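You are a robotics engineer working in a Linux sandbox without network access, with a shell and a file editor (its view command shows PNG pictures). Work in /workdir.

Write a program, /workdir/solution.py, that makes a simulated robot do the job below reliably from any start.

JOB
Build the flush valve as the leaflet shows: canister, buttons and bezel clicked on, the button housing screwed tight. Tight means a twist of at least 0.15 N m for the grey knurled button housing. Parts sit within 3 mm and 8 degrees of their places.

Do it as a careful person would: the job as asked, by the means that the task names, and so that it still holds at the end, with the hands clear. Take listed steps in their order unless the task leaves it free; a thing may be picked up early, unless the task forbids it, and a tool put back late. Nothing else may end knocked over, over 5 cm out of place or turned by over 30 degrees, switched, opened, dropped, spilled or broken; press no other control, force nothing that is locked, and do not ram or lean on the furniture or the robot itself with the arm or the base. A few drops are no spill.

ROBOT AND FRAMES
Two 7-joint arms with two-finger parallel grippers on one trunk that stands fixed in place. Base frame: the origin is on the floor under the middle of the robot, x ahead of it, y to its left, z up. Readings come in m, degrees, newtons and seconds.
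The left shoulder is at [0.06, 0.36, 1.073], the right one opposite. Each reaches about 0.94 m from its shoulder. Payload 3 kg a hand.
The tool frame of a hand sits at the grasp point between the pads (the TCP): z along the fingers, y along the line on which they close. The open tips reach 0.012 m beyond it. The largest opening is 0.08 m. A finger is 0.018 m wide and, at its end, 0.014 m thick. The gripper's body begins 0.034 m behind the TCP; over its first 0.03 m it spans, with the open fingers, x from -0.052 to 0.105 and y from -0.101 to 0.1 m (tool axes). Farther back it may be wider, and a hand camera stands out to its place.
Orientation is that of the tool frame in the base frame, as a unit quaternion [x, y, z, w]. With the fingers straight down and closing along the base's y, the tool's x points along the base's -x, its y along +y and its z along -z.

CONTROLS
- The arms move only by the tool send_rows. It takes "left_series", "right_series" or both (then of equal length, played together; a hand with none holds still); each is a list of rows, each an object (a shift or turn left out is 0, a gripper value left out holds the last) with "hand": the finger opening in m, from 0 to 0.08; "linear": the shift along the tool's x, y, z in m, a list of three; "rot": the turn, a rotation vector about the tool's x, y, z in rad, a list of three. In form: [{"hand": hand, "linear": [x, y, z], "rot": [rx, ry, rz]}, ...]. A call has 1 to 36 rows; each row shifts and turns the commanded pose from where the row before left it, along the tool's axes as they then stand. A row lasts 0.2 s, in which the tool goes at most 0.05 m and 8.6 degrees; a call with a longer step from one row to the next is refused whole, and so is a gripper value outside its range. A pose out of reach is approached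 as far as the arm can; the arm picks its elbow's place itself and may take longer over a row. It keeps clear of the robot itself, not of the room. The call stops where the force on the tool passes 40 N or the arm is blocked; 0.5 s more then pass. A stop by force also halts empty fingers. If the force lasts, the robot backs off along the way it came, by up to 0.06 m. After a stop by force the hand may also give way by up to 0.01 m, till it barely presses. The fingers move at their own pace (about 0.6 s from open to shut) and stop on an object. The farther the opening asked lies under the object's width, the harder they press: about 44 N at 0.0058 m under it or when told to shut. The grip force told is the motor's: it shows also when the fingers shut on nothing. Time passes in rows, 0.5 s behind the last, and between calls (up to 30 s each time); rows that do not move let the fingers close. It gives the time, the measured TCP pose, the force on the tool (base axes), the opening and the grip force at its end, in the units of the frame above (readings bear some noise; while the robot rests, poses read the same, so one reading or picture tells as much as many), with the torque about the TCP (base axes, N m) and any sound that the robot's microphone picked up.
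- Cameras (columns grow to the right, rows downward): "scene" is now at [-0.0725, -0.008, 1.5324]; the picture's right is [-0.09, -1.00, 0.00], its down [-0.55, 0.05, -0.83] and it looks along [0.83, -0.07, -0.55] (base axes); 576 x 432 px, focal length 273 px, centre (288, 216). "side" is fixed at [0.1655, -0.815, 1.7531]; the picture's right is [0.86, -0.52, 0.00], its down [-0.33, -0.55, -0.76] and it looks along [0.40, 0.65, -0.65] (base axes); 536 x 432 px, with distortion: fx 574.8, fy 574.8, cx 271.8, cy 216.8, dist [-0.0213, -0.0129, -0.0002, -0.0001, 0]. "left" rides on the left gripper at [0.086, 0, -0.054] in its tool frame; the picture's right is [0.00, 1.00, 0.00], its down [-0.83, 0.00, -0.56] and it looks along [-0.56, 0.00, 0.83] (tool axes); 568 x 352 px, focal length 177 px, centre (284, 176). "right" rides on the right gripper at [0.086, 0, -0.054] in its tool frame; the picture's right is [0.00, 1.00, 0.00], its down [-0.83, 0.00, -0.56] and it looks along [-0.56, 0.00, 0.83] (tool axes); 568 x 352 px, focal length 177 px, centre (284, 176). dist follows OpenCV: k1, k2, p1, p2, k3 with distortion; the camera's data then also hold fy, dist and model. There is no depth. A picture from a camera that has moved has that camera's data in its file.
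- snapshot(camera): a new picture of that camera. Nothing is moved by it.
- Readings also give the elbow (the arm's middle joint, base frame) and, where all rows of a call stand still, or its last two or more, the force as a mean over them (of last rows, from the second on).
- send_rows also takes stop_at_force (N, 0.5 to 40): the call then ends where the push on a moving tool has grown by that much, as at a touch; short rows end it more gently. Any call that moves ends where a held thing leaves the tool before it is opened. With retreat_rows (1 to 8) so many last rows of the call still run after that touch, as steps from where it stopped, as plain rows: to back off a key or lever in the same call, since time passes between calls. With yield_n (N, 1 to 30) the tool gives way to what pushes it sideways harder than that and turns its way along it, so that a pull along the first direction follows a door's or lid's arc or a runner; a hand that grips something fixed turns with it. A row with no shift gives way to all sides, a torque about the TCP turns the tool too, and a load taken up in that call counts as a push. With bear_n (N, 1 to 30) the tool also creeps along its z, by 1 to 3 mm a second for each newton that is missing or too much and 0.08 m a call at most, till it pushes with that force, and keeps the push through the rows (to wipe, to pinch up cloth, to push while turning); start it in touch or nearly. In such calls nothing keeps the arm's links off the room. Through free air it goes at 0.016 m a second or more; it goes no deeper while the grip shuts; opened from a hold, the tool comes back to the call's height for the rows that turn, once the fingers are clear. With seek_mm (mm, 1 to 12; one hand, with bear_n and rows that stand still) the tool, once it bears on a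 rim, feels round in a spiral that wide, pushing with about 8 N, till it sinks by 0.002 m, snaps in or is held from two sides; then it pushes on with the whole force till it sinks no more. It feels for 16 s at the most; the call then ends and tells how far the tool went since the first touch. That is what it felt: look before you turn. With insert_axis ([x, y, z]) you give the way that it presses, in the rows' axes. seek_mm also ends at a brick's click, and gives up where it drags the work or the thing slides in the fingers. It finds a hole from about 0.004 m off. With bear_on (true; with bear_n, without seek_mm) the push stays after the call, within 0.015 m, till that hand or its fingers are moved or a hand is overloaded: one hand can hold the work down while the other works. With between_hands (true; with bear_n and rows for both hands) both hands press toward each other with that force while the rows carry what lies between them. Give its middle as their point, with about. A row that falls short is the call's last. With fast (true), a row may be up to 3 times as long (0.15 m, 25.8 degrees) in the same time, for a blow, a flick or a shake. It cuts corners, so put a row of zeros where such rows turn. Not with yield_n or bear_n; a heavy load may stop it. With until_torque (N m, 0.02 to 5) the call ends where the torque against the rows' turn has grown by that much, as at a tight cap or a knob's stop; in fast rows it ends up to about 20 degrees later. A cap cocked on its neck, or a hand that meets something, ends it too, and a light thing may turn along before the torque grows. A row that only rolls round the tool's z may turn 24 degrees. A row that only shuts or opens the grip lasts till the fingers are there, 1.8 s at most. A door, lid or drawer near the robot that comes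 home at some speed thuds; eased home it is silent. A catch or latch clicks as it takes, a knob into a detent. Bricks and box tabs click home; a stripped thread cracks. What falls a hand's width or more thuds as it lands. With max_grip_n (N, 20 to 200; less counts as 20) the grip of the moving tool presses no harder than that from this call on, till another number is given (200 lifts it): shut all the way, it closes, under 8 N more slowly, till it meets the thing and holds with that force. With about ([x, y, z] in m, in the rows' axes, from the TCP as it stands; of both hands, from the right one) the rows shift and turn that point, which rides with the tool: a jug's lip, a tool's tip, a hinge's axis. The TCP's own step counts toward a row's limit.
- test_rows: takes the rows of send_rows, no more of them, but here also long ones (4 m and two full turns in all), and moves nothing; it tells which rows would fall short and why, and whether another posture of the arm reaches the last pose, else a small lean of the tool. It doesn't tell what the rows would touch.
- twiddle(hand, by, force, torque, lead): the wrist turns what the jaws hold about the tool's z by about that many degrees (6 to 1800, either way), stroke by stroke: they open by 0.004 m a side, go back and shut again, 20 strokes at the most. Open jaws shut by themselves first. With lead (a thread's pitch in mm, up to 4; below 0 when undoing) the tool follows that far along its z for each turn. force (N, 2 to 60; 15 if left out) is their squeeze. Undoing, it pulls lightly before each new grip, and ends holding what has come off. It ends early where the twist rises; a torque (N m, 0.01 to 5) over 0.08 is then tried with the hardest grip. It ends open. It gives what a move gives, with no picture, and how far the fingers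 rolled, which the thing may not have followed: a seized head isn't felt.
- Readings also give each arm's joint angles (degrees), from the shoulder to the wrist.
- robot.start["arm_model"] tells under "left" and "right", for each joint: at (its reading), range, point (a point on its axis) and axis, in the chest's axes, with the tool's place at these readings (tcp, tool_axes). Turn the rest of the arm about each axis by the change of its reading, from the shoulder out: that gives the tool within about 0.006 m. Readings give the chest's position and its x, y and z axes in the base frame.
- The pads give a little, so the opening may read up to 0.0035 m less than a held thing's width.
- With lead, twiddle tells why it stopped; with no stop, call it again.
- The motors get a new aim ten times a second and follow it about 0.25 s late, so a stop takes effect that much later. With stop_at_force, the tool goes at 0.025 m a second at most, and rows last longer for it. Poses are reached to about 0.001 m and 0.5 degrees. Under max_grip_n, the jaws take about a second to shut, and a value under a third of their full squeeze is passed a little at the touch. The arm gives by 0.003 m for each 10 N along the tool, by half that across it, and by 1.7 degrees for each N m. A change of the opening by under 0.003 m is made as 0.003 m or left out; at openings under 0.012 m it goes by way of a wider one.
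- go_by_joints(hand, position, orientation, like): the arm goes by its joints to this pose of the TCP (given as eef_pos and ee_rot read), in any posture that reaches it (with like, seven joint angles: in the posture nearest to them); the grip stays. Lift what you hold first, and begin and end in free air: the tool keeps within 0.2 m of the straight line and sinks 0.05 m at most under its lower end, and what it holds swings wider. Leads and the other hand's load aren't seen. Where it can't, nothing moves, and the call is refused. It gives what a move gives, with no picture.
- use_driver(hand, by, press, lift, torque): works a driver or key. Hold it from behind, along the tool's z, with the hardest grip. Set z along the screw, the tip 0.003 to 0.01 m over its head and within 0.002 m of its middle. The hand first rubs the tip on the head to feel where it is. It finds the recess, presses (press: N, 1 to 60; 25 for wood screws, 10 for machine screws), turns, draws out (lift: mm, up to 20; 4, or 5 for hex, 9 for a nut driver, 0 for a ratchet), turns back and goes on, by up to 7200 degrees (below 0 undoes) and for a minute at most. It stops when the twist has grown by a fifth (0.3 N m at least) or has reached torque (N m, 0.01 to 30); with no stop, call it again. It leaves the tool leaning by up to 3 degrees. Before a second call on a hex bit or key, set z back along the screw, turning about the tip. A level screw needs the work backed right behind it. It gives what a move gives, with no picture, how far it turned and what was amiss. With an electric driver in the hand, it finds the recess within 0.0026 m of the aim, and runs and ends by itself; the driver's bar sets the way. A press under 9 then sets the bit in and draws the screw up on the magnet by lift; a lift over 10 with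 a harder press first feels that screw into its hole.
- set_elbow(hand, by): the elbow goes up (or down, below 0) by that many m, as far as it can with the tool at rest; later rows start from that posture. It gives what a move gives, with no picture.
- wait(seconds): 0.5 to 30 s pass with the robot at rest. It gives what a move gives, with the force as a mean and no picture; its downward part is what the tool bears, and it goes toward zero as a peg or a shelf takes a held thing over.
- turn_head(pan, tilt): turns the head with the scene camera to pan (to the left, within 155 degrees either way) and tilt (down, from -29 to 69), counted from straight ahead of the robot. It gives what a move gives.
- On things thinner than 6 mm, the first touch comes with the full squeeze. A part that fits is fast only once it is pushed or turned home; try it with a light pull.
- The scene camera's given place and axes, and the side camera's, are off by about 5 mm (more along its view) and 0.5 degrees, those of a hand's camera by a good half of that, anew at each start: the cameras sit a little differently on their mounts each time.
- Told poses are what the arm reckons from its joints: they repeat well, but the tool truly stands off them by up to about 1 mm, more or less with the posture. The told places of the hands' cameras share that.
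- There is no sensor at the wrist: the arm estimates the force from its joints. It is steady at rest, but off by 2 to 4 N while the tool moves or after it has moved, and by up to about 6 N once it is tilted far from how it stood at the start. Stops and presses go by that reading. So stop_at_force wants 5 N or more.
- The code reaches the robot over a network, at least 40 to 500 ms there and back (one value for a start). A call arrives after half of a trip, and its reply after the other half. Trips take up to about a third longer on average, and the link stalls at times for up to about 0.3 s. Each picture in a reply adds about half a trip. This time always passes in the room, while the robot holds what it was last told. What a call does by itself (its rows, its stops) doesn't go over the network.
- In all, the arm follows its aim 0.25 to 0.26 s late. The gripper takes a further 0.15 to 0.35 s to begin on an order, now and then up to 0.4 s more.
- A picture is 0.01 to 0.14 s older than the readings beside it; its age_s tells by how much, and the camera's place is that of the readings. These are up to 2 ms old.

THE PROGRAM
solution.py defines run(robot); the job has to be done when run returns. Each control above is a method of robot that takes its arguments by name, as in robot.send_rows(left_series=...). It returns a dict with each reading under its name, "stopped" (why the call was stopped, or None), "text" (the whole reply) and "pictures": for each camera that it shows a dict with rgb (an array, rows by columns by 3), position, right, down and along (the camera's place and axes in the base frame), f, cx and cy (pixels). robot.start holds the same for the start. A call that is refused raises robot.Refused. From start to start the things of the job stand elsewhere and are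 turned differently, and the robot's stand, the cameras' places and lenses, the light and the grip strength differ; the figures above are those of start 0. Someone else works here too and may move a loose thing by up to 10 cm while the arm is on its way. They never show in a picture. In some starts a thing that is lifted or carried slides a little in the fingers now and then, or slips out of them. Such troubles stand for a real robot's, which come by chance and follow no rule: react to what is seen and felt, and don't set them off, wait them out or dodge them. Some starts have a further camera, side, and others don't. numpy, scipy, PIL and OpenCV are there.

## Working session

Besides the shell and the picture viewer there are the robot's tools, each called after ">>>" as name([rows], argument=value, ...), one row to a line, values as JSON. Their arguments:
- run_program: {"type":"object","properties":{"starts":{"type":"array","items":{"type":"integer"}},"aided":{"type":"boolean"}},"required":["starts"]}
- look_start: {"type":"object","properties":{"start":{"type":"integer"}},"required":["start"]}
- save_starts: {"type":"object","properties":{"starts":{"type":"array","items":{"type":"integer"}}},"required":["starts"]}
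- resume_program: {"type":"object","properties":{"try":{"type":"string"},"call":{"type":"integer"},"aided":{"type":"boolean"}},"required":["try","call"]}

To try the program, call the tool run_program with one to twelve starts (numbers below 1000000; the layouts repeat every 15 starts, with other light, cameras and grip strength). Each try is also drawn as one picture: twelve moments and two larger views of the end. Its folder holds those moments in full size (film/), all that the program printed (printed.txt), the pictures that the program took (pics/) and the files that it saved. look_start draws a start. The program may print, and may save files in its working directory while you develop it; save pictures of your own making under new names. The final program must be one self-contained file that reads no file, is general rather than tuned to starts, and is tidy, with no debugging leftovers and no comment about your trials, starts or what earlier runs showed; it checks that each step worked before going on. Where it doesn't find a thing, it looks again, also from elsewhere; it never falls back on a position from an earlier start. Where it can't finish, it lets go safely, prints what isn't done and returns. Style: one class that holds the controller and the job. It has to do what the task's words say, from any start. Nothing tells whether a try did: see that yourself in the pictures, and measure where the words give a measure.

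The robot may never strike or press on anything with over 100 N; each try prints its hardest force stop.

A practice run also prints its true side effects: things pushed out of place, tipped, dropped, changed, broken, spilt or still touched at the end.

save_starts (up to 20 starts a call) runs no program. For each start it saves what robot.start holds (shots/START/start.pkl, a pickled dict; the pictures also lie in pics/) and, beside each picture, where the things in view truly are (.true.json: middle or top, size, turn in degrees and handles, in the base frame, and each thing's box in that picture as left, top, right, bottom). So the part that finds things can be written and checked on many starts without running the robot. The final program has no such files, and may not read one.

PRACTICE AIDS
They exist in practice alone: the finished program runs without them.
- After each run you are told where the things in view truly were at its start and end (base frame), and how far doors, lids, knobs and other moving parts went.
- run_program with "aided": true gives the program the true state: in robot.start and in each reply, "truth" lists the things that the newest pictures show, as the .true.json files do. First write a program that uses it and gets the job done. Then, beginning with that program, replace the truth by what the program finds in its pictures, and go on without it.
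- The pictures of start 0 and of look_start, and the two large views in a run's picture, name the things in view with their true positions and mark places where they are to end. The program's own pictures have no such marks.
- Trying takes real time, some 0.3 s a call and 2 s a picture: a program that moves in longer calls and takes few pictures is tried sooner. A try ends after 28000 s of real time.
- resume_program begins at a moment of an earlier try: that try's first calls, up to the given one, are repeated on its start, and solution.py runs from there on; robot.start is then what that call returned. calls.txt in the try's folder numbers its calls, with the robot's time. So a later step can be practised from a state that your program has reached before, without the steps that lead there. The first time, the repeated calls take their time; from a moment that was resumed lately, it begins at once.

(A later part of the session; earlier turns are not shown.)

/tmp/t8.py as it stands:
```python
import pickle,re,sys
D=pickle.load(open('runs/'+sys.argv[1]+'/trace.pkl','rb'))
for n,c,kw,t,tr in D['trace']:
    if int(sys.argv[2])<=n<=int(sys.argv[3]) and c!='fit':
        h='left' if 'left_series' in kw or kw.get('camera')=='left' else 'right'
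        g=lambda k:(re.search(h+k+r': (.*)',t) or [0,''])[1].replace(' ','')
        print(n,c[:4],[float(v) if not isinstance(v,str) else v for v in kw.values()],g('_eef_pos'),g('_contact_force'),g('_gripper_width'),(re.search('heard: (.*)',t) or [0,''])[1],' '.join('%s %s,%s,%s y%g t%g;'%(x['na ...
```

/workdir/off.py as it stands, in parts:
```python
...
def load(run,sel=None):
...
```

```bash
cd /workdir && python /tmp/t8.py 033_start174 483 512 bezel button canister rod | cut -c1-330; python /tmp/t8.py 033_start175 496 514 bezel button canister rod| cut -c1-330; python /tmp/t8.py 022_start142 480 490 bezel button canister| cut -c1-330
```

```text
483 snap ['right']     blurod 732,10,895 y-39 t0; grerod 719,-9,895 y-43 t0; blucan 726,2,776 y-129 t0; grehou 726,2,871 y-122 t0; larbut 732,10,916 y-57 t0; smabut 719,-9,916 y-117 t0; chrbez 726,2,947 y-122 t0;
484 send [5.0] [0.7277,0.0025,0.9608] [-0.8,0.3,-1.3] 0.0527  blurod 732,10,895 y-39 t0; grerod 719,-9,895 y-43 t0; blucan 726,2,776 y-129 t0; grehou 726,2,871 y-122 t0; larbut 732,10,916 y-57 t0; smabut 719,-9,916 y-117 t0; chrbez 727,2,936 y-124 t0;
485 send [7.0] [0.7276,0.0013,0.9612] [0.3,0.4,-0.9] 0.0527  blurod 732,10,895 y-39 t0; grerod 719,-9,895 y-43 t0; blucan 726,2,776 y-129 t0; grehou 726,2,871 y-122 t0; larbut 732,10,916 y-57 t0; smabut 719,-9,916 y-117 t0; chrbez 727,1,936 y-125 t0;
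486 send [6.0] [0.7278,0.0018,0.9612] [1.3,-0.7,-1.5] 0.0527  blurod 732,10,895 y-39 t0; grerod 719,-9,895 y-43 t0; blucan 726,2,776 y-129 t0; grehou 726,2,871 y-122 t0; larbut 732,10,916 y-57 t0; smabut 719,-9,916 y-117 t0; chrbez 727,2,937 y-125 t0;
487 send [8.0, 9.0] [0.728,0.0016,0.9518] [0.4,0.2,-0.7] 0.0527  blurod 732,10,895 y-39 t0; grerod 719,-9,895 y-43 t0; blucan 726,2,776 y-129 t0; grehou 726,2,871 y-122 t0; larbut 732,10,916 y-57 t0; smabut 719,-9,916 y-117 t0; chrbez 727,2,927 y-125 t0;
488 send [13.0, 9.0] [0.7281,0.0019,0.9206] [-1.1,-1.4,5.9] 0.0527  blurod 732,10,895 y-39 t0; grerod 719,-9,895 y-43 t0; blucan 726,2,776 y-129 t0; grehou 727,2,871 y-122 t0; larbut 732,10,916 y-57 t0; smabut 719,-9,916 y-117 t0; chrbez 727,2,896 y-124 t0;
489 send [14.0, 18.0] [0.7283,0.0019,0.9208] [-0.2,-0.8,3.6] 0.0527 snap, pop blurod 733,10,896 y-39 t0; grerod 720,-9,896 y-43 t0; blucan 727,2,777 y-129 t0; grehou 727,2,872 y-122 t0; larbut 733,10,917 y-57 t0; smabut 720,-9,917 y-117 t0; chrbez 727,2,896 y-124 t0;
490 send [3.0] [0.7282,0.0019,0.9208] [0.8,-0.6,-0.5] 0.066  blurod 732,10,896 y-39 t0; grerod 720,-9,896 y-43 t0; blucan 727,2,777 y-129 t0; grehou 727,2,872 y-122 t0; larbut 732,10,917 y-57 t0; smabut 720,-9,917 y-117 t0; chrbez 727,2,897 y-125 t0;
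491 send [5.0] [0.728,0.002,0.9589] [0.1,0.0,-2.4] 0.066  blurod 732,10,896 y-39 t0; grerod 720,-9,896 y-43 t0; blucan 727,2,777 y-129 t0; grehou 727,2,872 y-122 t0; larbut 732,10,917 y-57 t0; smabut 720,-9,917 y-117 t0; chrbez 727,2,897 y-125 t0;
492 send [16.0] [0.5429,-0.4203,0.9955] [0.9,-1.2,-0.6] 0.066  blurod 732,10,896 y-39 t0; grerod 720,-9,896 y-43 t0; blucan 727,2,777 y-129 t0; grehou 727,2,872 y-122 t0; larbut 732,10,917 y-57 t0; smabut 720,-9,917 y-117 t0; chrbez 727,2,897 y-125 t0;
493 send [19.0] [0.6916,0.027,0.9816] [-0.6,-0.6,-0.3] 0.032  blurod 732,10,896 y-39 t0; grerod 720,-9,896 y-43 t0; blucan 727,2,777 y-129 t0; grehou 727,2,872 y-122 t0; larbut 732,10,917 y-57 t0; smabut 720,-9,917 y-117 t0; chrbez 727,2,897 y-125 t0;
494 snap ['left']     blurod 732,10,896 y-39 t0; grerod 720,-9,896 y-43 t0; blucan 727,2,777 y-129 t0; grehou 727,2,872 y-122 t0; larbut 732,10,917 y-57 t0; smabut 720,-9,917 y-117 t0; chrbez 727,2,897 y-125 t0;
495 send [4.0] [0.7522,-0.0164,0.9818] [-1.6,0.8,0.2] 0.032  blurod 732,10,896 y-39 t0; grerod 720,-9,896 y-43 t0; blucan 727,2,777 y-129 t0; grehou 727,2,872 y-122 t0; larbut 732,10,917 y-57 t0; smabut 720,-9,917 y-117 t0; chrbez 727,2,897 y-125 t0;
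496 snap ['left']     blurod 732,10,896 y-39 t0; grerod 720,-9,896 y-43 t0; blucan 727,2,777 y-129 t0; grehou 727,2,872 y-122 t0; larbut 732,10,917 y-57 t0; smabut 720,-9,917 y-117 t0; chrbez 727,2,897 y-125 t0;
497 send [3.0] [0.7277,0.0018,0.9724] [-1.6,0.5,0.0] 0.032  blurod 732,10,896 y-39 t0; grerod 720,-9,896 y-43 t0; blucan 727,2,777 y-129 t0; grehou 727,2,872 y-122 t0; larbut 732,10,917 y-57 t0; smabut 720,-9,917 y-117 t0; chrbez 727,2,897 y-125 t0;
498 snap ['left']     blurod 732,10,896 y-39 t0; grerod 720,-9,896 y-43 t0; blucan 727,2,777 y-129 t0; grehou 727,2,872 y-122 t0; larbut 732,10,917 y-57 t0; smabut 720,-9,917 y-117 t0; chrbez 727,2,897 y-125 t0;
499 send [6.0] [0.7271,0.0033,0.9524] [-1.5,-0.9,1.0] 0.032  blurod 732,10,896 y-39 t0; grerod 720,-9,896 y-43 t0; blucan 727,2,777 y-129 t0; grehou 727,2,872 y-122 t0; larbut 732,10,917 y-57 t0; smabut 720,-9,917 y-117 t0; chrbez 727,2,897 y-125 t0;
500 send [6.0] [0.7271,0.002,0.9514] [-0.7,-0.8,-0.4] 0.032  blurod 732,10,896 y-39 t0; grerod 720,-9,896 y-43 t0; blucan 727,2,777 y-129 t0; grehou 727,2,872 y-122 t0; larbut 732,10,917 y-57 t0; smabut 720,-9,917 y-117 t0; chrbez 727,2,897 y-125 t0;
501 send [7.0] [0.7275,0.0022,0.9527] [-1.7,-0.1,-1.4] 0.032  blurod 732,10,896 y-39 t0; grerod 720,-9,896 y-43 t0; blucan 727,2,777 y-129 t0; grehou 727,2,872 y-122 t0; larbut 732,10,917 y-57 t0; smabut 720,-9,917 y-117 t0; chrbez 727,2,897 y-125 t0;
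502 send [9.0, 6.0] [0.7274,0.0023,0.9421] [-1.0,-1.1,0.5] 0.032  blurod 732,10,896 y-39 t1; grerod 720,-8,896 y-43 t0; blucan 727,2,777 y-129 t0; grehou 727,2,872 y-122 t0; larbut 732,10,917 y-58 t1; smabut 720,-8,918 y-117 t0; chrbez 727,2,896 y-125 t0;
503 send [14.0, 28.0] [0.7277,0.003,0.9406] [-0.3,-1.0,2.8] 0.032  blurod 732,10,895 y-39 t0; grerod 720,-9,895 y-43 t0; blucan 727,2,776 y-129 t0; grehou 727,2,871 y-122 t0; larbut 732,10,916 y-58 t0; smabut 720,-9,916 y-117 t0; chrbez 727,2,895 y-125 t0;
504 send [5.0] [0.7273,0.0025,0.9715] [0.3,-0.3,-1.0] 0.032  blurod 732,10,895 y-39 t0; grerod 720,-9,895 y-43 t0; blucan 727,2,776 y-129 t0; grehou 727,2,871 y-122 t0; larbut 732,10,916 y-58 t0; smabut 720,-9,916 y-117 t0; chrbez 727,2,895 y-125 t0;
505 send [4.0] [0.6897,0.0278,0.9817] [-1.3,-0.2,-0.1] 0.032  blurod 732,10,895 y-39 t0; grerod 720,-9,895 y-43 t0; blucan 727,2,776 y-129 t0; grehou 727,2,871 y-122 t0; larbut 732,10,916 y-58 t0; smabut 720,-9,916 y-117 t0; chrbez 727,2,895 y-125 t0;
506 snap ['left']     blurod 732,10,895 y-39 t0; grerod 720,-9,895 y-43 t0; blucan 727,2,776 y-129 t0; grehou 727,2,871 y-122 t0; larbut 732,10,916 y-58 t0; smabut 720,-9,916 y-117 t0; chrbez 727,2,895 y-125 t0;
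507 send [4.0] [0.7523,-0.0151,0.9832] [-3.4,0.0,-0.1] 0.032  blurod 732,10,895 y-39 t0; grerod 720,-9,895 y-43 t0; blucan 727,2,776 y-129 t0; grehou 727,2,871 y-122 t0; larbut 732,10,916 y-58 t0; smabut 720,-9,916 y-117 t0; chrbez 727,2,895 y-125 t0;
508 snap ['left']     blurod 732,10,895 y-39 t0; grerod 720,-9,895 y-43 t0; blucan 727,2,776 y-129 t0; grehou 727,2,871 y-122 t0; larbut 732,10,916 y-58 t0; smabut 720,-9,916 y-117 t0; chrbez 727,2,895 y-125 t0;
509 send [3.0] [0.7276,0.0026,0.9721] [0.2,-0.2,-2.9] 0.032  blurod 732,10,895 y-39 t0; grerod 720,-9,895 y-43 t0; blucan 727,2,776 y-129 t0; grehou 727,2,871 y-122 t0; larbut 732,10,916 y-58 t0; smabut 720,-9,916 y-117 t0; chrbez 727,2,895 y-125 t0;
510 snap ['left']     blurod 732,10,895 y-39 t0; grerod 720,-9,895 y-43 t0; blucan 727,2,776 y-129 t0; grehou 727,2,871 y-122 t0; larbut 732,10,916 y-58 t0; smabut 720,-9,916 y-117 t0; chrbez 727,2,895 y-125 t0;
511 send [7.0] [0.7278,0.0025,0.9516] [-2.5,-0.6,0.2] 0.032  blurod 732,10,895 y-39 t0; grerod 720,-9,895 y-43 t0; blucan 727,2,776 y-129 t0; grehou 727,2,871 y-122 t0; larbut 732,10,916 y-58 t0; smabut 720,-9,916 y-117 t0; chrbez 727,2,895 y-125 t0;
512 send [8.0, 6.0] [0.7284,0.002,0.9406] [-2.8,-0.5,4.4] 0.032  blurod 733,10,895 y-39 t0; grerod 720,-9,895 y-43 t0; blucan 727,2,776 y-129 t0; grehou 727,2,871 y-122 t0; larbut 733,10,916 y-58 t0; smabut 720,-9,916 y-117 t0; chrbez 727,2,895 y-125 t0;
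496 snap ['right']     blurod 745,11,895 y-17 t0; grerod 756,-9,895 y-54 t0; blucan 749,3,776 y-96 t0; grehou 749,3,871 y-61 t0; larbut 745,11,916 y-28 t0; smabut 756,-9,916 y-104 t0; chrbez 722,39,947 y-60 t0;
497 send [5.0] [0.7495,0.0023,0.9712] [2.1,0.1,-0.3] 0.0538  blurod 745,11,895 y-17 t0; grerod 756,-9,895 y-54 t0; blucan 749,3,776 y-96 t0; grehou 749,3,871 y-61 t0; larbut 745,11,916 y-28 t0; smabut 756,-9,916 y-104 t0; chrbez 749,3,936 y-60 t1;
498 snap ['right']     blurod 745,11,895 y-17 t0; grerod 756,-9,895 y-54 t0; blucan 749,3,776 y-96 t0; grehou 749,3,871 y-61 t0; larbut 745,11,916 y-28 t0; smabut 756,-9,916 y-104 t0; chrbez 749,3,936 y-60 t1;
499 send [3.0] [0.7494,0.0026,0.9722] [0.6,0.7,0.7] 0.0538  blurod 745,11,895 y-17 t0; grerod 756,-9,895 y-54 t0; blucan 749,3,776 y-96 t0; grehou 749,3,871 y-61 t0; larbut 745,11,916 y-28 t0; smabut 756,-9,916 y-104 t0; chrbez 749,3,937 y-60 t0;
500 send [8.0, 9.0] [0.7493,0.0027,0.9631] [0.9,1.5,-0.8] 0.0538  blurod 745,11,895 y-17 t0; grerod 756,-9,895 y-54 t0; blucan 749,3,776 y-96 t0; grehou 749,3,871 y-61 t0; larbut 745,11,916 y-28 t0; smabut 756,-9,916 y-104 t0; chrbez 749,3,928 y-60 t0;
501 send [13.0, 9.0] [0.7494,0.0024,0.9316] [-0.4,-1.5,5.8] 0.0538  blurod 745,11,895 y-17 t0; grerod 756,-9,895 y-54 t0; blucan 749,3,776 y-96 t0; grehou 749,3,871 y-61 t0; larbut 745,11,916 y-28 t0; smabut 756,-9,916 y-104 t0; chrbez 749,3,896 y-60 t0;
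502 send [14.0, 18.0] [0.7494,0.0028,0.9315] [-0.7,0.4,1.3] 0.0538 snap, pop blurod 745,11,896 y-17 t0; grerod 756,-9,896 y-54 t0; blucan 749,3,777 y-96 t0; grehou 749,3,872 y-61 t0; larbut 745,11,917 y-28 t0; smabut 756,-9,917 y-104 t0; chrbez 749,3,896 y-60 t0;
503 send [3.0] [0.7495,0.0026,0.9303] [1.7,-0.9,0.6] 0.0669  blurod 745,12,896 y-17 t0; grerod 756,-8,896 y-54 t0; blucan 749,4,777 y-97 t0; grehou 749,4,872 y-61 t0; larbut 745,12,917 y-28 t0; smabut 756,-8,917 y-104 t0; chrbez 749,4,896 y-60 t0;
504 send [5.0] [0.7495,0.0023,0.9597] [-0.2,2.1,1.0] 0.0669  blurod 745,12,896 y-17 t0; grerod 756,-8,896 y-54 t0; blucan 749,4,777 y-97 t0; grehou 749,4,872 y-61 t0; larbut 745,12,917 y-28 t0; smabut 756,-8,917 y-104 t0; chrbez 749,4,896 y-60 t0;
505 send [12.0] [0.5393,-0.4207,0.9929] [2.0,2.0,0.7] 0.0669  blurod 745,12,896 y-17 t0; grerod 756,-8,896 y-54 t0; blucan 749,4,777 y-97 t0; grehou 749,4,872 y-61 t0; larbut 745,12,917 y-28 t0; smabut 756,-8,917 y-104 t0; chrbez 749,4,896 y-60 t0;
506 send [14.0] [0.7083,-0.0213,0.9807] [-0.8,1.2,-0.7] 0.0325  blurod 745,12,896 y-17 t0; grerod 756,-8,896 y-54 t0; blucan 749,4,777 y-97 t0; grehou 749,4,872 y-61 t0; larbut 745,12,917 y-28 t0; smabut 756,-8,917 y-104 t0; chrbez 749,4,896 y-60 t0;
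507 snap ['left']     blucan 749,4,777 y-97 t0; grehou 749,4,872 y-61 t0; larbut 745,12,917 y-28 t0; smabut 756,-8,917 y-104 t0; chrbez 749,4,896 y-60 t0;
508 send [4.0] [0.7493,0.0024,0.972] [-0.9,1.3,0.6] 0.0325  blucan 749,4,777 y-97 t0; grehou 749,4,872 y-61 t0; larbut 745,12,917 y-28 t0; smabut 756,-8,917 y-104 t0; chrbez 749,4,896 y-60 t0;
509 snap ['left']     blucan 749,4,777 y-97 t0; grehou 749,4,872 y-61 t0; larbut 745,12,917 y-28 t0; smabut 756,-8,917 y-104 t0; chrbez 749,4,896 y-60 t0;
510 send [6.0] [0.7491,0.0025,0.9523] [0.1,0.0,1.1] 0.0325  blucan 749,4,777 y-97 t0; grehou 749,4,872 y-61 t0; larbut 745,12,917 y-28 t0; smabut 756,-8,917 y-104 t0; chrbez 749,4,896 y-60 t0;
511 send [6.0] [0.7489,0.0025,0.9521] [0.1,1.0,0.6] 0.0325  blucan 749,4,777 y-97 t0; grehou 749,4,872 y-61 t0; larbut 745,12,917 y-28 t0; smabut 756,-8,917 y-104 t0; chrbez 749,4,896 y-60 t0;
512 send [7.0] [0.7488,0.0029,0.952] [-0.5,0.6,-0.1] 0.0325  blucan 749,4,777 y-97 t0; grehou 749,4,872 y-61 t0; larbut 745,12,917 y-28 t0; smabut 756,-8,917 y-104 t0; chrbez 749,4,896 y-60 t0;
513 send [8.0, 6.0] [0.7495,0.003,0.9417] [0.0,1.4,0.7] 0.0325  blucan 749,3,777 y-97 t0; grehou 749,3,872 y-61 t0; larbut 745,12,917 y-29 t0; smabut 756,-8,917 y-104 t0; chrbez 749,3,896 y-60 t0;
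514 send [14.0, 28.0] [0.7496,0.0034,0.9406] [1.3,1.7,3.2] 0.0325  blucan 749,4,776 y-97 t0; grehou 749,4,871 y-61 t0; larbut 744,12,916 y-29 t0; smabut 755,-8,916 y-104 t0; chrbez 749,4,895 y-60 t0;
480 send [6.0] [0.7545,-0.0071,0.9608] [0.7,0.8,-0.1] 0.0546  blucan 754,-8,776 y-103 t0; grehou 754,-8,871 y-91 t0; larbut 754,1,916 y-138 t0; smabut 754,-21,916 y-94 t0; chrbez 754,-8,936 y-91 t0;
481 send [7.0] [0.7545,-0.0073,0.9614] [2.9,2.5,1.7] 0.0546  blucan 754,-8,776 y-103 t0; grehou 754,-8,871 y-91 t0; larbut 754,1,916 y-138 t0; smabut 754,-21,916 y-94 t0; chrbez 754,-8,937 y-91 t0;
482 send [8.0, 9.0] [0.7548,-0.0071,0.9512] [2.4,2.0,0.7] 0.0546  blucan 754,-8,776 y-103 t0; grehou 754,-8,871 y-91 t0; larbut 754,1,916 y-138 t0; smabut 754,-21,916 y-94 t0; chrbez 754,-8,926 y-91 t0;
483 send [13.0, 9.0] [0.7544,-0.0074,0.9212] [1.3,1.9,4.4] 0.0546  blucan 754,-8,776 y-103 t0; grehou 754,-8,871 y-91 t0; larbut 754,1,916 y-138 t0; smabut 754,-21,916 y-94 t0; chrbez 754,-8,896 y-91 t0;
484 send [14.0, 18.0] [0.7539,-0.0077,0.92] [1.6,1.1,1.5] 0.0546 snap, pop blucan 753,-9,776 y-103 t0; grehou 754,-9,871 y-91 t0; larbut 754,1,916 y-138 t0; smabut 754,-22,916 y-94 t0; chrbez 754,-8,895 y-91 t0;
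485 send [14.0, 25.0] [0.7549,-0.0077,0.9199] [2.1,-0.3,3.3] 0.0546 snap blucan 754,-9,776 y-103 t0; grehou 754,-8,871 y-91 t0; larbut 755,1,916 y-138 t0; smabut 755,-22,916 y-94 t0; chrbez 754,-8,895 y-91 t0;
486 send [3.0] [0.7547,-0.0077,0.919] [2.4,1.2,0.2] 0.0677  blucan 753,-9,776 y-103 t0; grehou 753,-9,871 y-91 t0; larbut 754,0,916 y-138 t0; smabut 753,-22,916 y-94 t0; chrbez 753,-9,895 y-91 t0;
487 send [5.0] [0.7543,-0.0076,0.9595] [2.7,0.4,2.0] 0.0677  blucan 753,-9,776 y-103 t0; grehou 753,-9,871 y-91 t0; larbut 754,0,916 y-138 t0; smabut 753,-22,916 y-94 t0; chrbez 753,-9,895 y-91 t0;
488 send [12.0] [0.5412,-0.4192,0.9946] [2.0,0.6,2.2] 0.0677  blucan 753,-9,776 y-103 t0; grehou 753,-9,871 y-91 t0; larbut 754,0,916 y-138 t0; smabut 753,-22,916 y-94 t0; chrbez 753,-9,895 y-91 t0;
```

```bash
cd /workdir && python - <<'E'
import pickle
D=pickle.load(open('runs/033_start174/trace.pkl','rb'))
for n,c,kw,t,tr in D['trace']:
    if n in(489,503) and c!='fit': print(n,kw,t,'\n')
    if n==498 and c!='fit':
        for x in tr: print(x)
E
```

```text
489 {'right_series': 14, 'stop_at_force': 18} clock: 866.0
left_eef_pos: [0.5423, 0.4207, 0.9944]
left_ee_rot: [-0.06, 0.998, 0.0, -0.003]
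left_contact_force: [-1.4, -0.2, -0.1]
left_moment: [-0.04, -0.12, -0.34]
left_gripper_width: 0.036
left_grasp_force: 0.1
left_joint angles: [0.9, -4.6, -8.0, 136.1, -0.9, 48.8, 0.4]
left_elbow: [0.116, 0.3711, 1.395]
right_eef_pos: [0.7283, 0.0019, 0.9208]
right_ee_rot: [-0.101, 0.995, 0.0, 0.003]
right_contact_force: [-0.2, -0.8, 3.6]
right_moment: [-0.01, 0.14, -0.13]
right_gripper_width: 0.0527
right_grasp_force: 42.3
right_joint angles: [21.6, 48.5, 10.5, 68.2, -8.8, 63.8, 20.9]
right_elbow: [0.3243, -0.239, 1.2221]
right joints allow a turn about the tool's z of: [110.0, -240.0]
chest position: [-0.0001, 0.0001, 1.073]
chest axes: [[1.0, 0.0, 0.0001], [0.0, 1.0, 0.0], [-0.0001, 0.0, 1.0]]
head pan, tilt: [0.4, 44.0]
heard: snap, pop
stopped in row 9 (right hand): the force on the tool changed by as much as was asked; the commanded pose now lies on the row's line, as far along as the tool got 

{'name': 'valve seat', 'centre': [0.718, -0.01, 0.782], 'size': [0.124, 0.094, 0.085], 'yaw': -126.0, 'tilt': 0, 'foot_top_z': [0.74, 0.825]}
{'name': 'red seal washer', 'centre': [0.727, 0.002, 0.779], 'size': [0.047, 0.045, 0.006], 'yaw': -34.0, 'tilt': 0, 'foot_top_z': [0.776, 0.782]}
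{'name': 'black piston tube', 'centre': [0.727, 0.003, 0.834], 'size': [0.047, 0.045, 0.104], 'yaw': -84.0, 'tilt': 0, 'foot_top_z': [0.782, 0.886]}
{'name': 'yellow float', 'centre': [0.727, 0.002, 0.802], 'size': [0.045, 0.043, 0.032], 'yaw': -122.0, 'tilt': 0, 'foot_top_z': [0.786, 0.818]}
{'name': 'steel weight ring', 'centre': [0.726, 0.002, 0.823], 'size': [0.038, 0.036, 0.01], 'yaw': -131.0, 'tilt': 0, 'foot_top_z': [0.818, 0.828]}
{'name': 'white overflow pipe', 'centre': [0.693, -0.045, 0.824], 'size': [0.03, 0.03, 0.125], 'yaw': -24.0, 'tilt': 0, 'foot_top_z': [0.762, 0.887]}
{'name': 'orange pipe brace', 'centre': [0.711, -0.022, 0.867], 'size': [0.103, 0.045, 0.01], 'yaw': 56.0, 'tilt': 0, 'foot_top_z': [0.862, 0.872]}
{'name': 'blue push rod', 'centre': [0.732, 0.01, 0.911], 'size': [0.013, 0.013, 0.03], 'yaw': -39.0, 'tilt': 0, 'foot_top_z': [0.896, 0.926]}
{'name': 'green push rod', 'centre': [0.72, -0.009, 0.911], 'size': [0.01, 0.01, 0.03], 'yaw': -43.0, 'tilt': 0, 'foot_top_z': [0.896, 0.926]}
{'name': 'blue valve canister', 'centre': [0.727, 0.002, 0.833], 'size': [0.058, 0.058, 0.112], 'yaw': -129.0, 'tilt': 0, 'foot_top_z': [0.777, 0.889]}
{'name': 'grey knurled button housing', 'centre': [0.727, 0.002, 0.892], 'size': [0.055, 0.055, 0.04], 'yaw': -122.0, 'tilt': 0, 'foot_top_z': [0.872, 0.912]}
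{'name': 'large flush button', 'centre': [0.732, 0.01, 0.927], 'size': [0.024, 0.024, 0.018], 'yaw': -57.0, 'tilt': 0, 'foot_top_z': [0.917, 0.936]}
{'name': 'small flush button', 'centre': [0.72, -0.009, 0.926], 'size': [0.017, 0.017, 0.018], 'yaw': -117.0, 'tilt': 0, 'foot_top_z': [0.917, 0.936]}
{'name': 'chrome button bezel', 'centre': [0.727, 0.002, 0.913], 'size': [0.055, 0.055, 0.033], 'yaw': -125.0, 'tilt': 0, 'foot_top_z': [0.897, 0.93]}
{'name': 'leaflet', 'centre': [1.036, 0.126, 0.873], 'size': [0.42, 0.193, 0.265], 'yaw': -101.0, 'tilt': 0, 'foot_top_z': [0.74, 1.005]}
{'name': 'valve parts board', 'centre': [0.878, -0.248, 0.755], 'size': [0.2, 0.06, 0.03], 'yaw': -57.0, 'tilt': 0, 'foot_top_z': [0.74, 0.77]}
503 {'left_series': 14, 'stop_at_force': 28} clock: 893.5
left_eef_pos: [0.7277, 0.003, 0.9406]
left_ee_rot: [0.883, 0.469, 0.001, 0.001]
left_contact_force: [-0.3, -1.0, 2.8]
left_moment: [0.19, 0.05, -0.22]
left_gripper_width: 0.032
left_grasp_force: 0.0
left_joint angles: [18.6, 47.1, 14.5, 68.3, -11.6, 65.8, -90.7]
left_elbow: [0.3237, 0.249, 1.23]
right_eef_pos: [0.5431, -0.4201, 0.9956]
right_ee_rot: [0.061, 0.998, -0.002, -0.002]
right_contact_force: [1.1, -0.3, -0.3]
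right_moment: [0.07, 0.12, -0.13]
right_gripper_width: 0.066
right_grasp_force: 0.0
right_joint angles: [-4.0, -4.7, -3.0, 136.0, -0.6, 48.8, 0.3]
right_elbow: [0.116, -0.368, 1.3952]
left joints allow a turn about the tool's z of: [130.0, -230.0]
chest position: [0.0001, 0.0001, 1.073]
chest axes: [[1.0, 0.0, 0.0], [0.0, 1.0, 0.0], [0.0, 0.0, 1.0]]
head pan, tilt: [0.4, 44.0]
stopped in row 13 (left hand): the force on the tool changed by as much as was asked; the commanded pose now lies on the row's line, as far along as the tool got 
```

```bash
cd /workdir && for a in "033_start174 278 284" "033_start175 333 340" "022_start145 279 287" "030_start156 261 268" "030_start156 281 286" "022_start147 494 500" "017_start105 435 441" "022_start141 632 638" "033_start164 430 440"; do echo == $a; python /tmp/t8.py $a seat canister housing bezel small| cut -c1-250; done
```

```text
== 033_start174 278 284
278 send [3.0] [0.7266,0.0018,0.9146] [-2.5,0.4,0.6] 0.0473  valsea 717,-11,740 y-127 t0; blucan 726,1,776 y-131 t0; grehou 726,1,875 y24 t0; smabut 724,-154,740 y-85 t0; chrbez 633,-206,740 y-111 t0;
279 send [16.0, 8.0, 0.45] [0.7264,0.0015,0.9137] [-1.4,0.3,8.1] 0.0473  valsea 717,-11,740 y-127 t0; blucan 726,1,776 y-131 t0; grehou 726,1,874 y-76 t0; smabut 724,-154,740 y-85 t0; chrbez 633,-206,740 y-111 t0;
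280 send [16.0, 8.0, 0.45] [0.7263,0.0012,0.9126] [-0.7,0.0,8.2] 0.0473 pop valsea 717,-11,740 y-127 t0; blucan 726,1,776 y-133 t0; grehou 726,1,873 y-176 t0; smabut 724,-154,740 y-85 t0; chrbez 633,-206,740 y-111 t0;
281 send [15.0, 8.0, 0.45] [0.7262,0.0012,0.9119] [-1.0,-0.8,7.1] 0.0473  valsea 717,-11,740 y-127 t0; blucan 726,1,776 y-134 t0; grehou 726,1,873 y95 t0; smabut 724,-154,740 y-85 t0; chrbez 633,-206,740 y-111 t0;
282 send [3.0] [0.7263,0.0018,0.9118] [-1.1,-1.3,1.5] 0.0473  valsea 717,-11,740 y-127 t0; blucan 726,1,776 y-134 t0; grehou 726,1,873 y95 t0; smabut 724,-154,740 y-85 t0; chrbez 633,-206,740 y-111 t0;
283 send [3.0] [0.7261,0.0022,0.9101] [-0.3,0.8,-0.3] 0.0602 snap valsea 717,-11,740 y-127 t0; blucan 726,1,776 y-134 t0; grehou 726,1,873 y95 t0; smabut 724,-154,740 y-85 t0; chrbez 633,-206,740 y-111 t0;
284 send [5.0] [0.7257,0.0013,0.9406] [-2.1,-1.1,0.4] 0.0602  valsea 717,-11,740 y-127 t0; blucan 726,1,776 y-134 t0; grehou 726,1,873 y95 t0; smabut 724,-154,740 y-85 t0; chrbez 633,-206,740 y-111 t0;
== 033_start175 333 340
333 send [3.0] [0.7489,0.0029,0.9129] [-0.9,-1.0,0.2] 0.0602  valsea 756,-10,740 y-59 t0; blucan 749,3,776 y-94 t0; grehou 749,3,875 y24 t0; smabut 619,-188,740 y-114 t0; chrbez 701,-307,740 y-90 t0;
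334 send [3.0] [0.7494,0.0029,0.9139] [-1.1,-0.1,2.8] 0.0473  valsea 757,-10,740 y-59 t0; blucan 749,3,776 y-94 t0; grehou 749,3,875 y24 t0; smabut 619,-188,740 y-114 t0; chrbez 701,-307,740 y-90 t0;
335 send [16.0, 8.0, 0.45] [0.7494,0.002,0.9127] [0.2,0.0,7.9] 0.0473 pop valsea 756,-10,740 y-59 t0; blucan 749,2,776 y-97 t0; grehou 749,2,874 y-76 t0; smabut 619,-188,740 y-114 t0; chrbez 701,-307,740 y-90 t0;
336 send [16.0, 8.0, 0.45] [0.7492,0.002,0.9121] [0.4,-1.3,7.5] 0.0473  valsea 756,-10,740 y-59 t0; blucan 749,2,776 y-97 t0; grehou 749,2,873 y-175 t0; smabut 619,-188,740 y-114 t0; chrbez 701,-307,740 y-90 t0;
337 send [15.0, 8.0, 0.45] [0.7489,0.0012,0.9112] [-0.9,-0.5,7.7] 0.0473  valsea 756,-10,740 y-59 t0; blucan 749,1,776 y-99 t0; grehou 749,1,872 y94 t0; smabut 619,-188,740 y-114 t0; chrbez 701,-307,740 y-90 t0;
338 send [3.0] [0.7487,0.0016,0.9113] [0.5,-1.6,2.4] 0.0473  valsea 756,-10,740 y-59 t0; blucan 749,1,776 y-99 t0; grehou 749,2,872 y94 t0; smabut 619,-188,740 y-114 t0; chrbez 701,-307,740 y-90 t0;
339 send [3.0] [0.7488,0.002,0.9103] [-0.1,0.1,-0.7] 0.0604 snap valsea 756,-10,740 y-59 t0; blucan 748,2,776 y-100 t0; grehou 748,2,872 y94 t0; smabut 619,-188,740 y-114 t0; chrbez 701,-307,740 y-90 t0;
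340 send [5.0] [0.7485,0.0024,0.9401] [0.7,1.1,-0.5] 0.0604  valsea 756,-10,740 y-59 t0; blucan 748,2,776 y-100 t0; grehou 748,2,872 y94 t0; smabut 619,-188,740 y-114 t0; chrbez 701,-307,740 y-90 t0;
== 022_start145 279 287
279 send [7.0] [0.7482,0.0033,0.9158] [0.0,0.7,0.8] 0.0606  valsea 756,-10,740 y-59 t0; blucan 748,3,776 y-93 t0; grehou 748,3,877 y-29 t0; smabut 619,-188,740 y-114 t0; chrbez 701,-307,740 y-90 t0;
280 send [3.0] [0.748,0.0034,0.9159] [-0.1,0.8,0.4] 0.0475  valsea 756,-10,740 y-59 t0; blucan 748,3,776 y-93 t0; grehou 748,3,877 y-29 t0; smabut 619,-188,740 y-114 t0; chrbez 701,-307,740 y-90 t0;
281 send [16.0, 8.0, 0.45] [0.7487,0.0036,0.9147] [-0.4,1.6,7.7] 0.0477 pop valsea 756,-10,740 y-59 t0; blucan 749,3,776 y-95 t0; grehou 749,3,876 y-129 t0; smabut 619,-188,740 y-114 t0; chrbez 701,-307,740 y-90 t0;
282 send [16.0, 8.0, 0.45] [0.7489,0.0032,0.9137] [-0.5,0.5,8.2] 0.0477  valsea 756,-10,740 y-59 t0; blucan 749,3,776 y-96 t0; grehou 749,3,875 y130 t0; smabut 619,-188,740 y-114 t0; chrbez 701,-307,740 y-90 t0;
283 send [15.0, 8.0, 0.45] [0.7486,0.0034,0.9129] [-1.5,2.6,8.3] 0.0477  valsea 756,-10,740 y-59 t0; blucan 749,3,776 y-99 t0; grehou 749,3,875 y41 t0; smabut 619,-188,740 y-114 t0; chrbez 701,-307,740 y-90 t0;
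284 send [3.0] [0.7481,0.0035,0.913] [2.1,1.6,4.3] 0.0477  valsea 756,-10,740 y-59 t0; blucan 748,3,776 y-99 t0; grehou 748,3,875 y41 t0; smabut 619,-188,740 y-114 t0; chrbez 701,-307,740 y-90 t0;
285 send [3.0] [0.7481,0.0031,0.9144] [0.4,0.2,1.9] 0.0477  valsea 756,-10,740 y-59 t0; blucan 748,3,777 y-99 t0; grehou 748,3,876 y41 t0; smabut 619,-188,740 y-114 t0; chrbez 701,-307,740 y-90 t0;
286 send [3.0] [0.7482,0.0033,0.9144] [0.4,0.4,1.9] 0.0606  valsea 756,-10,740 y-59 t0; blucan 748,3,777 y-99 t0; grehou 748,3,876 y41 t0; smabut 619,-188,740 y-114 t0; chrbez 701,-307,740 y-90 t0;
287 send [5.0] [0.7483,0.0037,0.9447] [0.1,1.1,-0.8] 0.0606  valsea 756,-10,740 y-59 t0; blucan 748,3,777 y-99 t0; grehou 748,3,876 y41 t0; smabut 619,-188,740 y-114 t0; chrbez 701,-307,740 y-90 t0;
== 030_start156 261 268
261 send [7.0, 10.0] [0.7486,0.0228,0.9177] [-0.3,0.4,-0.1] 0.0473  valsea 744,9,740 y-109 t0; blucan 749,23,776 y-119 t0; grehou 749,23,880 y-97 t0; smabut 718,-217,740 y-91 t0; chrbez 600,-133,740 y-107 t0;
262 send [4.0, 10.0] [0.7491,0.0226,0.9143] [-2.2,1.5,5.2] 0.0473  valsea 745,9,740 y-109 t0; blucan 750,23,776 y-119 t0; grehou 750,23,877 y-97 t0; smabut 718,-217,740 y-91 t0; chrbez 600,-133,740 y-107 t0;
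263 send [16.0, 8.0, 0.45] [0.749,0.0228,0.9132] [0.1,0.2,6.5] 0.0473 pop valsea 745,9,740 y-109 t0; blucan 750,23,776 y-120 t0; grehou 750,23,876 y163 t0; smabut 718,-217,740 y-91 t0; chrbez 600,-133,740 y-107 t0;
264 send [16.0, 8.0, 0.45] [0.7493,0.0226,0.9126] [1.0,-0.2,8.2] 0.0473  valsea 745,9,740 y-109 t0; blucan 750,23,776 y-120 t0; grehou 749,23,875 y63 t0; smabut 718,-217,740 y-91 t0; chrbez 600,-133,740 y-107 t0;
265 send [8.0, 8.0, 0.45] [0.7488,0.0222,0.9124] [1.0,1.7,7.9] 0.0473  valsea 745,9,740 y-109 t0; blucan 749,24,776 y-120 t1; grehou 749,23,875 y25 t1; smabut 718,-217,740 y-91 t0; chrbez 600,-133,740 y-107 t0;
266 send [3.0] [0.7476,0.0234,0.9127] [1.2,-0.1,-0.4] 0.0473  valsea 745,9,740 y-109 t0; blucan 748,25,776 y-120 t1; grehou 748,24,875 y25 t1; smabut 718,-217,740 y-91 t0; chrbez 600,-133,740 y-107 t0;
267 send [3.0] [0.748,0.023,0.9128] [-0.9,-1.6,1.7] 0.0603  valsea 745,9,740 y-109 t0; blucan 750,25,776 y-120 t0; grehou 750,25,875 y25 t0; smabut 718,-217,740 y-91 t0; chrbez 600,-133,740 y-107 t0;
268 send [5.0] [0.7489,0.0231,0.9428] [1.0,0.3,1.0] 0.0603  valsea 745,9,740 y-109 t0; blucan 750,26,776 y-120 t0; grehou 750,25,875 y25 t0; smabut 718,-217,740 y-91 t0; chrbez 600,-133,740 y-107 t0;
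== 030_start156 281 286
281 send [16.0, 8.0, 0.45] [0.7507,0.0244,0.9119] [-0.2,-0.5,10.1] 0.0473  valsea 745,9,740 y-109 t0; blucan 751,25,776 y-124 t0; grehou 751,25,874 y-75 t0; smabut 718,-217,740 y-91 t0; chrbez 600,-133,740 y-107 t0;
282 send [16.0, 8.0, 0.45] [0.7504,0.0247,0.9113] [0.6,-1.1,8.0] 0.0473  valsea 745,9,740 y-109 t0; blucan 751,24,776 y-127 t1; grehou 751,25,873 y-175 t1; smabut 718,-217,740 y-91 t0; chrbez 600,-133,740 y-107 t0;
283 send [15.0, 8.0, 0.45] [0.7502,0.0237,0.9107] [1.3,0.1,7.3] 0.0473  valsea 745,9,740 y-109 t0; blucan 750,24,776 y-130 t0; grehou 750,24,873 y95 t0; smabut 718,-217,740 y-91 t0; chrbez 600,-133,740 y-107 t0;
284 send [3.0] [0.75,0.0245,0.9107] [0.7,0.7,2.0] 0.0473  valsea 745,9,740 y-109 t0; blucan 750,25,776 y-130 t0; grehou 750,25,873 y95 t0; smabut 718,-217,740 y-91 t0; chrbez 600,-133,740 y-107 t0;
285 send [3.0] [0.7502,0.0245,0.9098] [0.9,0.6,0.1] 0.0603 snap valsea 745,9,740 y-109 t0; blucan 750,24,776 y-130 t0; grehou 750,24,873 y95 t0; smabut 718,-217,740 y-91 t0; chrbez 600,-133,740 y-107 t0;
286 send [5.0] [0.7501,0.0249,0.9395] [-1.1,2.1,0.0] 0.0603  valsea 745,9,740 y-109 t0; blucan 750,24,776 y-130 t0; grehou 750,24,873 y95 t0; smabut 718,-217,740 y-91 t0; chrbez 600,-133,740 y-107 t0;
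== 022_start147 494 500
494 send [6.0] [0.7098,0.0192,0.9609] [2.5,0.3,0.2] 0.0536  valsea 701,7,740 y-126 t0; blucan 710,20,776 y-130 t0; grehou 710,20,871 y-119 t0; smabut 704,8,916 y-79 t0; chrbez 710,19,936 y-118 t0;
495 send [8.0, 9.0] [0.71,0.0198,0.9512] [1.3,-0.5,0.2] 0.0536  valsea 701,7,740 y-126 t0; blucan 710,20,776 y-130 t0; grehou 710,20,871 y-119 t0; smabut 704,8,916 y-79 t0; chrbez 710,20,927 y-118 t0;
496 send [13.0, 9.0] [0.7102,0.0195,0.9207] [1.5,-1.2,8.4] 0.0536  valsea 701,7,740 y-126 t0; blucan 710,20,776 y-130 t0; grehou 710,20,871 y-119 t0; smabut 704,8,916 y-79 t0; chrbez 711,20,896 y-118 t0;
497 send [14.0, 18.0] [0.7105,0.0195,0.9208] [2.4,-0.6,3.8] 0.0536 snap, pop valsea 701,8,740 y-126 t0; blucan 710,20,777 y-130 t0; grehou 711,20,872 y-119 t0; smabut 705,8,917 y-79 t0; chrbez 711,20,896 y-118 t0;
498 send [14.0, 25.0] [0.7105,0.0199,0.9195] [2.2,1.0,0.8] 0.0536  valsea 701,8,740 y-126 t0; blucan 711,20,776 y-130 t0; grehou 711,20,871 y-119 t0; smabut 705,8,916 y-79 t0; chrbez 711,20,895 y-119 t0;
499 send [14.0, 32.0] [0.7109,0.0194,0.9207] [2.3,-0.8,4.7] 0.0536  valsea 701,8,740 y-126 t0; blucan 711,19,777 y-130 t0; grehou 711,20,872 y-119 t0; smabut 705,8,917 y-79 t0; chrbez 711,20,896 y-119 t0;
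500 send [27.0] [0.6006,-0.1019,0.9343] [2.4,-1.0,2.6] 0.0526  valsea 693,-59,728 y171 t38; blucan 654,-79,812 y-150 t41; grehou 618,-94,881 y-136 t41; smabut 589,-111,921 y-94 t43; chrbez 605,-100,899 y-136 t41;
== 017_start105 435 441
435 send [7.0] [0.7306,0.0042,0.9618] [-0.3,-0.4,-0.8] 0.0545  valsea 721,-6,740 y-128 t0; blucan 730,5,776 y-161 t0; grehou 730,5,871 y-127 t0; smabut 722,-6,916 y-74 t0; chrbez 730,4,937 y-127 t1;
436 send [8.0, 9.0] [0.7305,0.0041,0.9516] [-0.2,0.0,-0.3] 0.0545  valsea 721,-6,740 y-128 t0; blucan 730,5,776 y-161 t0; grehou 730,5,871 y-127 t0; smabut 722,-6,916 y-74 t0; chrbez 730,4,927 y-127 t1;
437 send [13.0, 9.0] [0.7306,0.0045,0.9208] [-1.1,1.0,7.1] 0.0545  valsea 721,-6,740 y-128 t0; blucan 730,5,776 y-161 t0; grehou 730,5,871 y-127 t0; smabut 722,-6,916 y-74 t0; chrbez 730,4,896 y-127 t0;
438 send [14.0, 18.0] [0.7319,0.004,0.9211] [-0.3,0.9,3.3] 0.0545 snap, pop valsea 721,-7,740 y-128 t0; blucan 731,5,777 y-161 t1; grehou 731,4,872 y-127 t1; smabut 724,-6,917 y-74 t1; chrbez 731,4,896 y-128 t1;
439 send [14.0, 25.0] [0.7319,0.0037,0.9197] [0.7,-0.5,1.0] 0.0545  valsea 721,-7,740 y-128 t0; blucan 731,4,776 y-161 t1; grehou 731,4,871 y-127 t1; smabut 724,-7,916 y-74 t1; chrbez 731,4,895 y-128 t1;
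440 send [14.0, 32.0] [0.7322,0.0043,0.9205] [0.9,0.0,3.5] 0.0545  valsea 721,-7,740 y-128 t0; blucan 731,5,777 y-162 t1; grehou 731,4,872 y-127 t1; smabut 724,-6,917 y-74 t1; chrbez 731,4,896 y-128 t1;
== 022_start141 632 638
632 send [4.0] [0.7488,0.0293,0.9432] [-0.3,0.0,-0.8] 0.0227  valsea 742,7,740 y-113 t0; blucan 747,21,776 y-129 t0; grehou 747,21,871 y-103 t0; smabut 745,8,916 y-44 t0; chrbez 537,-187,740 y-98 t0;
633 send [7.0, 11.0] [0.7486,0.0295,0.9343] [-0.6,-0.5,-0.6] 0.0227  valsea 742,7,740 y-113 t0; blucan 747,21,776 y-129 t0; grehou 747,21,871 y-103 t0; smabut 745,8,916 y-44 t0; chrbez 537,-187,740 y-98 t0;
634 send [3.0, 11.0] [0.7495,0.03,0.9332] [-1.8,-0.8,5.1] 0.0227  valsea 742,7,740 y-113 t0; blucan 747,21,776 y-129 t0; grehou 747,21,871 y-103 t0; smabut 745,8,916 y-44 t0; chrbez 537,-187,740 y-98 t0;
635 send [14.0, 14.0] [0.7497,0.0298,0.932] [-1.7,-0.5,-0.7] 0.0227 snap, pop valsea 742,7,740 y-113 t0; blucan 747,21,776 y-129 t0; grehou 747,21,871 y-103 t0; smabut 745,8,916 y-44 t0; chrbez 537,-187,740 y-98 t0;
636 send [14.0, 21.0] [0.7496,0.0299,0.932] [-1.8,-0.3,-0.3] 0.0227 snap valsea 742,7,740 y-113 t0; blucan 747,21,776 y-129 t0; grehou 747,21,871 y-103 t0; smabut 745,8,916 y-44 t0; chrbez 537,-187,740 y-98 t0;
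637 send [3.0] [0.7495,0.0299,0.9316] [-1.4,-0.2,-1.4] 0.0358  valsea 742,7,740 y-113 t0; blucan 747,21,776 y-129 t0; grehou 747,21,871 y-103 t0; smabut 745,8,916 y-44 t0; chrbez 537,-187,740 y-98 t0;
638 send [5.0] [0.7494,0.0294,0.9616] [0.2,-0.4,-0.1] 0.0358  valsea 742,7,740 y-113 t0; blucan 747,21,776 y-129 t0; grehou 747,21,871 y-103 t0; smabut 745,8,916 y-44 t0; chrbez 537,-187,740 y-98 t0;
== 033_start164 430 440
430 send [3.0] [0.7119,-0.031,0.943] [-1.8,2.0,1.1] 0.0155  valsea 712,-35,740 y-98 t0; blucan 714,-20,776 y-90 t0; grehou 714,-20,871 y-98 t0; smabut 712,-32,926 y-6 t8; chrbez 639,-260,740 y-114 t0;
431 send [7.0] [0.7119,-0.0304,0.9436] [-1.7,0.8,1.6] 0.0155  valsea 712,-35,740 y-98 t0; blucan 714,-20,776 y-90 t0; grehou 714,-20,871 y-98 t0; smabut 713,-32,927 y-6 t7; chrbez 639,-260,740 y-114 t0;
432 send [7.0, 11.0] [0.7129,-0.0302,0.9408] [-3.3,-1.1,11.2] 0.0155  valsea 712,-35,740 y-98 t0; blucan 714,-20,776 y-90 t0; grehou 714,-20,871 y-98 t0; smabut 713,-31,924 y-6 t7; chrbez 639,-260,740 y-114 t0;
433 send [6.0, 11.0] [0.713,-0.03,0.9365] [-0.3,1.0,0.6] 0.0155 pop valsea 712,-35,740 y-98 t0; blucan 714,-20,776 y-90 t0; grehou 714,-20,871 y-98 t0; smabut 713,-32,919 y-9 t30; chrbez 639,-260,740 y-114 t0;
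434 send [3.0] [0.7107,-0.0304,0.94] [-0.2,3.1,-0.6] 0.0155 snap valsea 712,-35,740 y-98 t0; blucan 713,-20,776 y-90 t0; grehou 713,-20,871 y-98 t0; smabut 711,-32,923 y-9 t29; chrbez 639,-260,740 y-114 t0;
435 send [7.0, 11.0] [0.7115,-0.0299,0.9339] [-0.5,3.5,3.0] 0.0155  valsea 711,-36,740 y-98 t0; blucan 713,-20,776 y-90 t0; grehou 713,-20,871 y-98 t0; smabut 712,-32,917 y-9 t29; chrbez 639,-260,740 y-114 t0;
436 send [3.0] [0.7114,-0.0298,0.9339] [-0.3,1.6,2.1] 0.0284  valsea 712,-35,740 y-98 t0; blucan 714,-20,776 y-90 t0; grehou 714,-20,871 y-98 t0; smabut 724,-24,907 y-61 t96; chrbez 639,-260,740 y-114 t0;
437 send [5.0] [0.7113,-0.0301,0.9638] [-2.3,-0.3,0.4] 0.0284  valsea 712,-35,740 y-98 t0; blucan 714,-20,776 y-90 t0; grehou 714,-20,871 y-98 t0; smabut 724,-24,907 y-61 t96; chrbez 639,-260,740 y-114 t0;
438 send [11.0] [0.5409,-0.4196,0.9948] [-0.9,0.8,0.7] 0.0284  valsea 712,-35,740 y-98 t0; blucan 714,-20,776 y-90 t0; grehou 714,-20,871 y-98 t0; smabut 724,-24,907 y-61 t96; chrbez 639,-260,740 y-114 t0;
439 send [16.0] [0.6685,-0.0246,0.9856] [-0.8,0.3,0.9] 0.0  valsea 712,-35,740 y-98 t0; blucan 714,-20,776 y-90 t0; grehou 714,-20,871 y-98 t0; smabut 724,-24,907 y-61 t96; chrbez 639,-260,740 y-114 t0;
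440 snap ['left']     valsea 712,-35,740 y-98 t0; blucan 714,-20,776 y-90 t0; grehou 714,-20,871 y-98 t0; smabut 724,-24,907 y-61 t96; chrbez 639,-260,740 y-114 t0;
```

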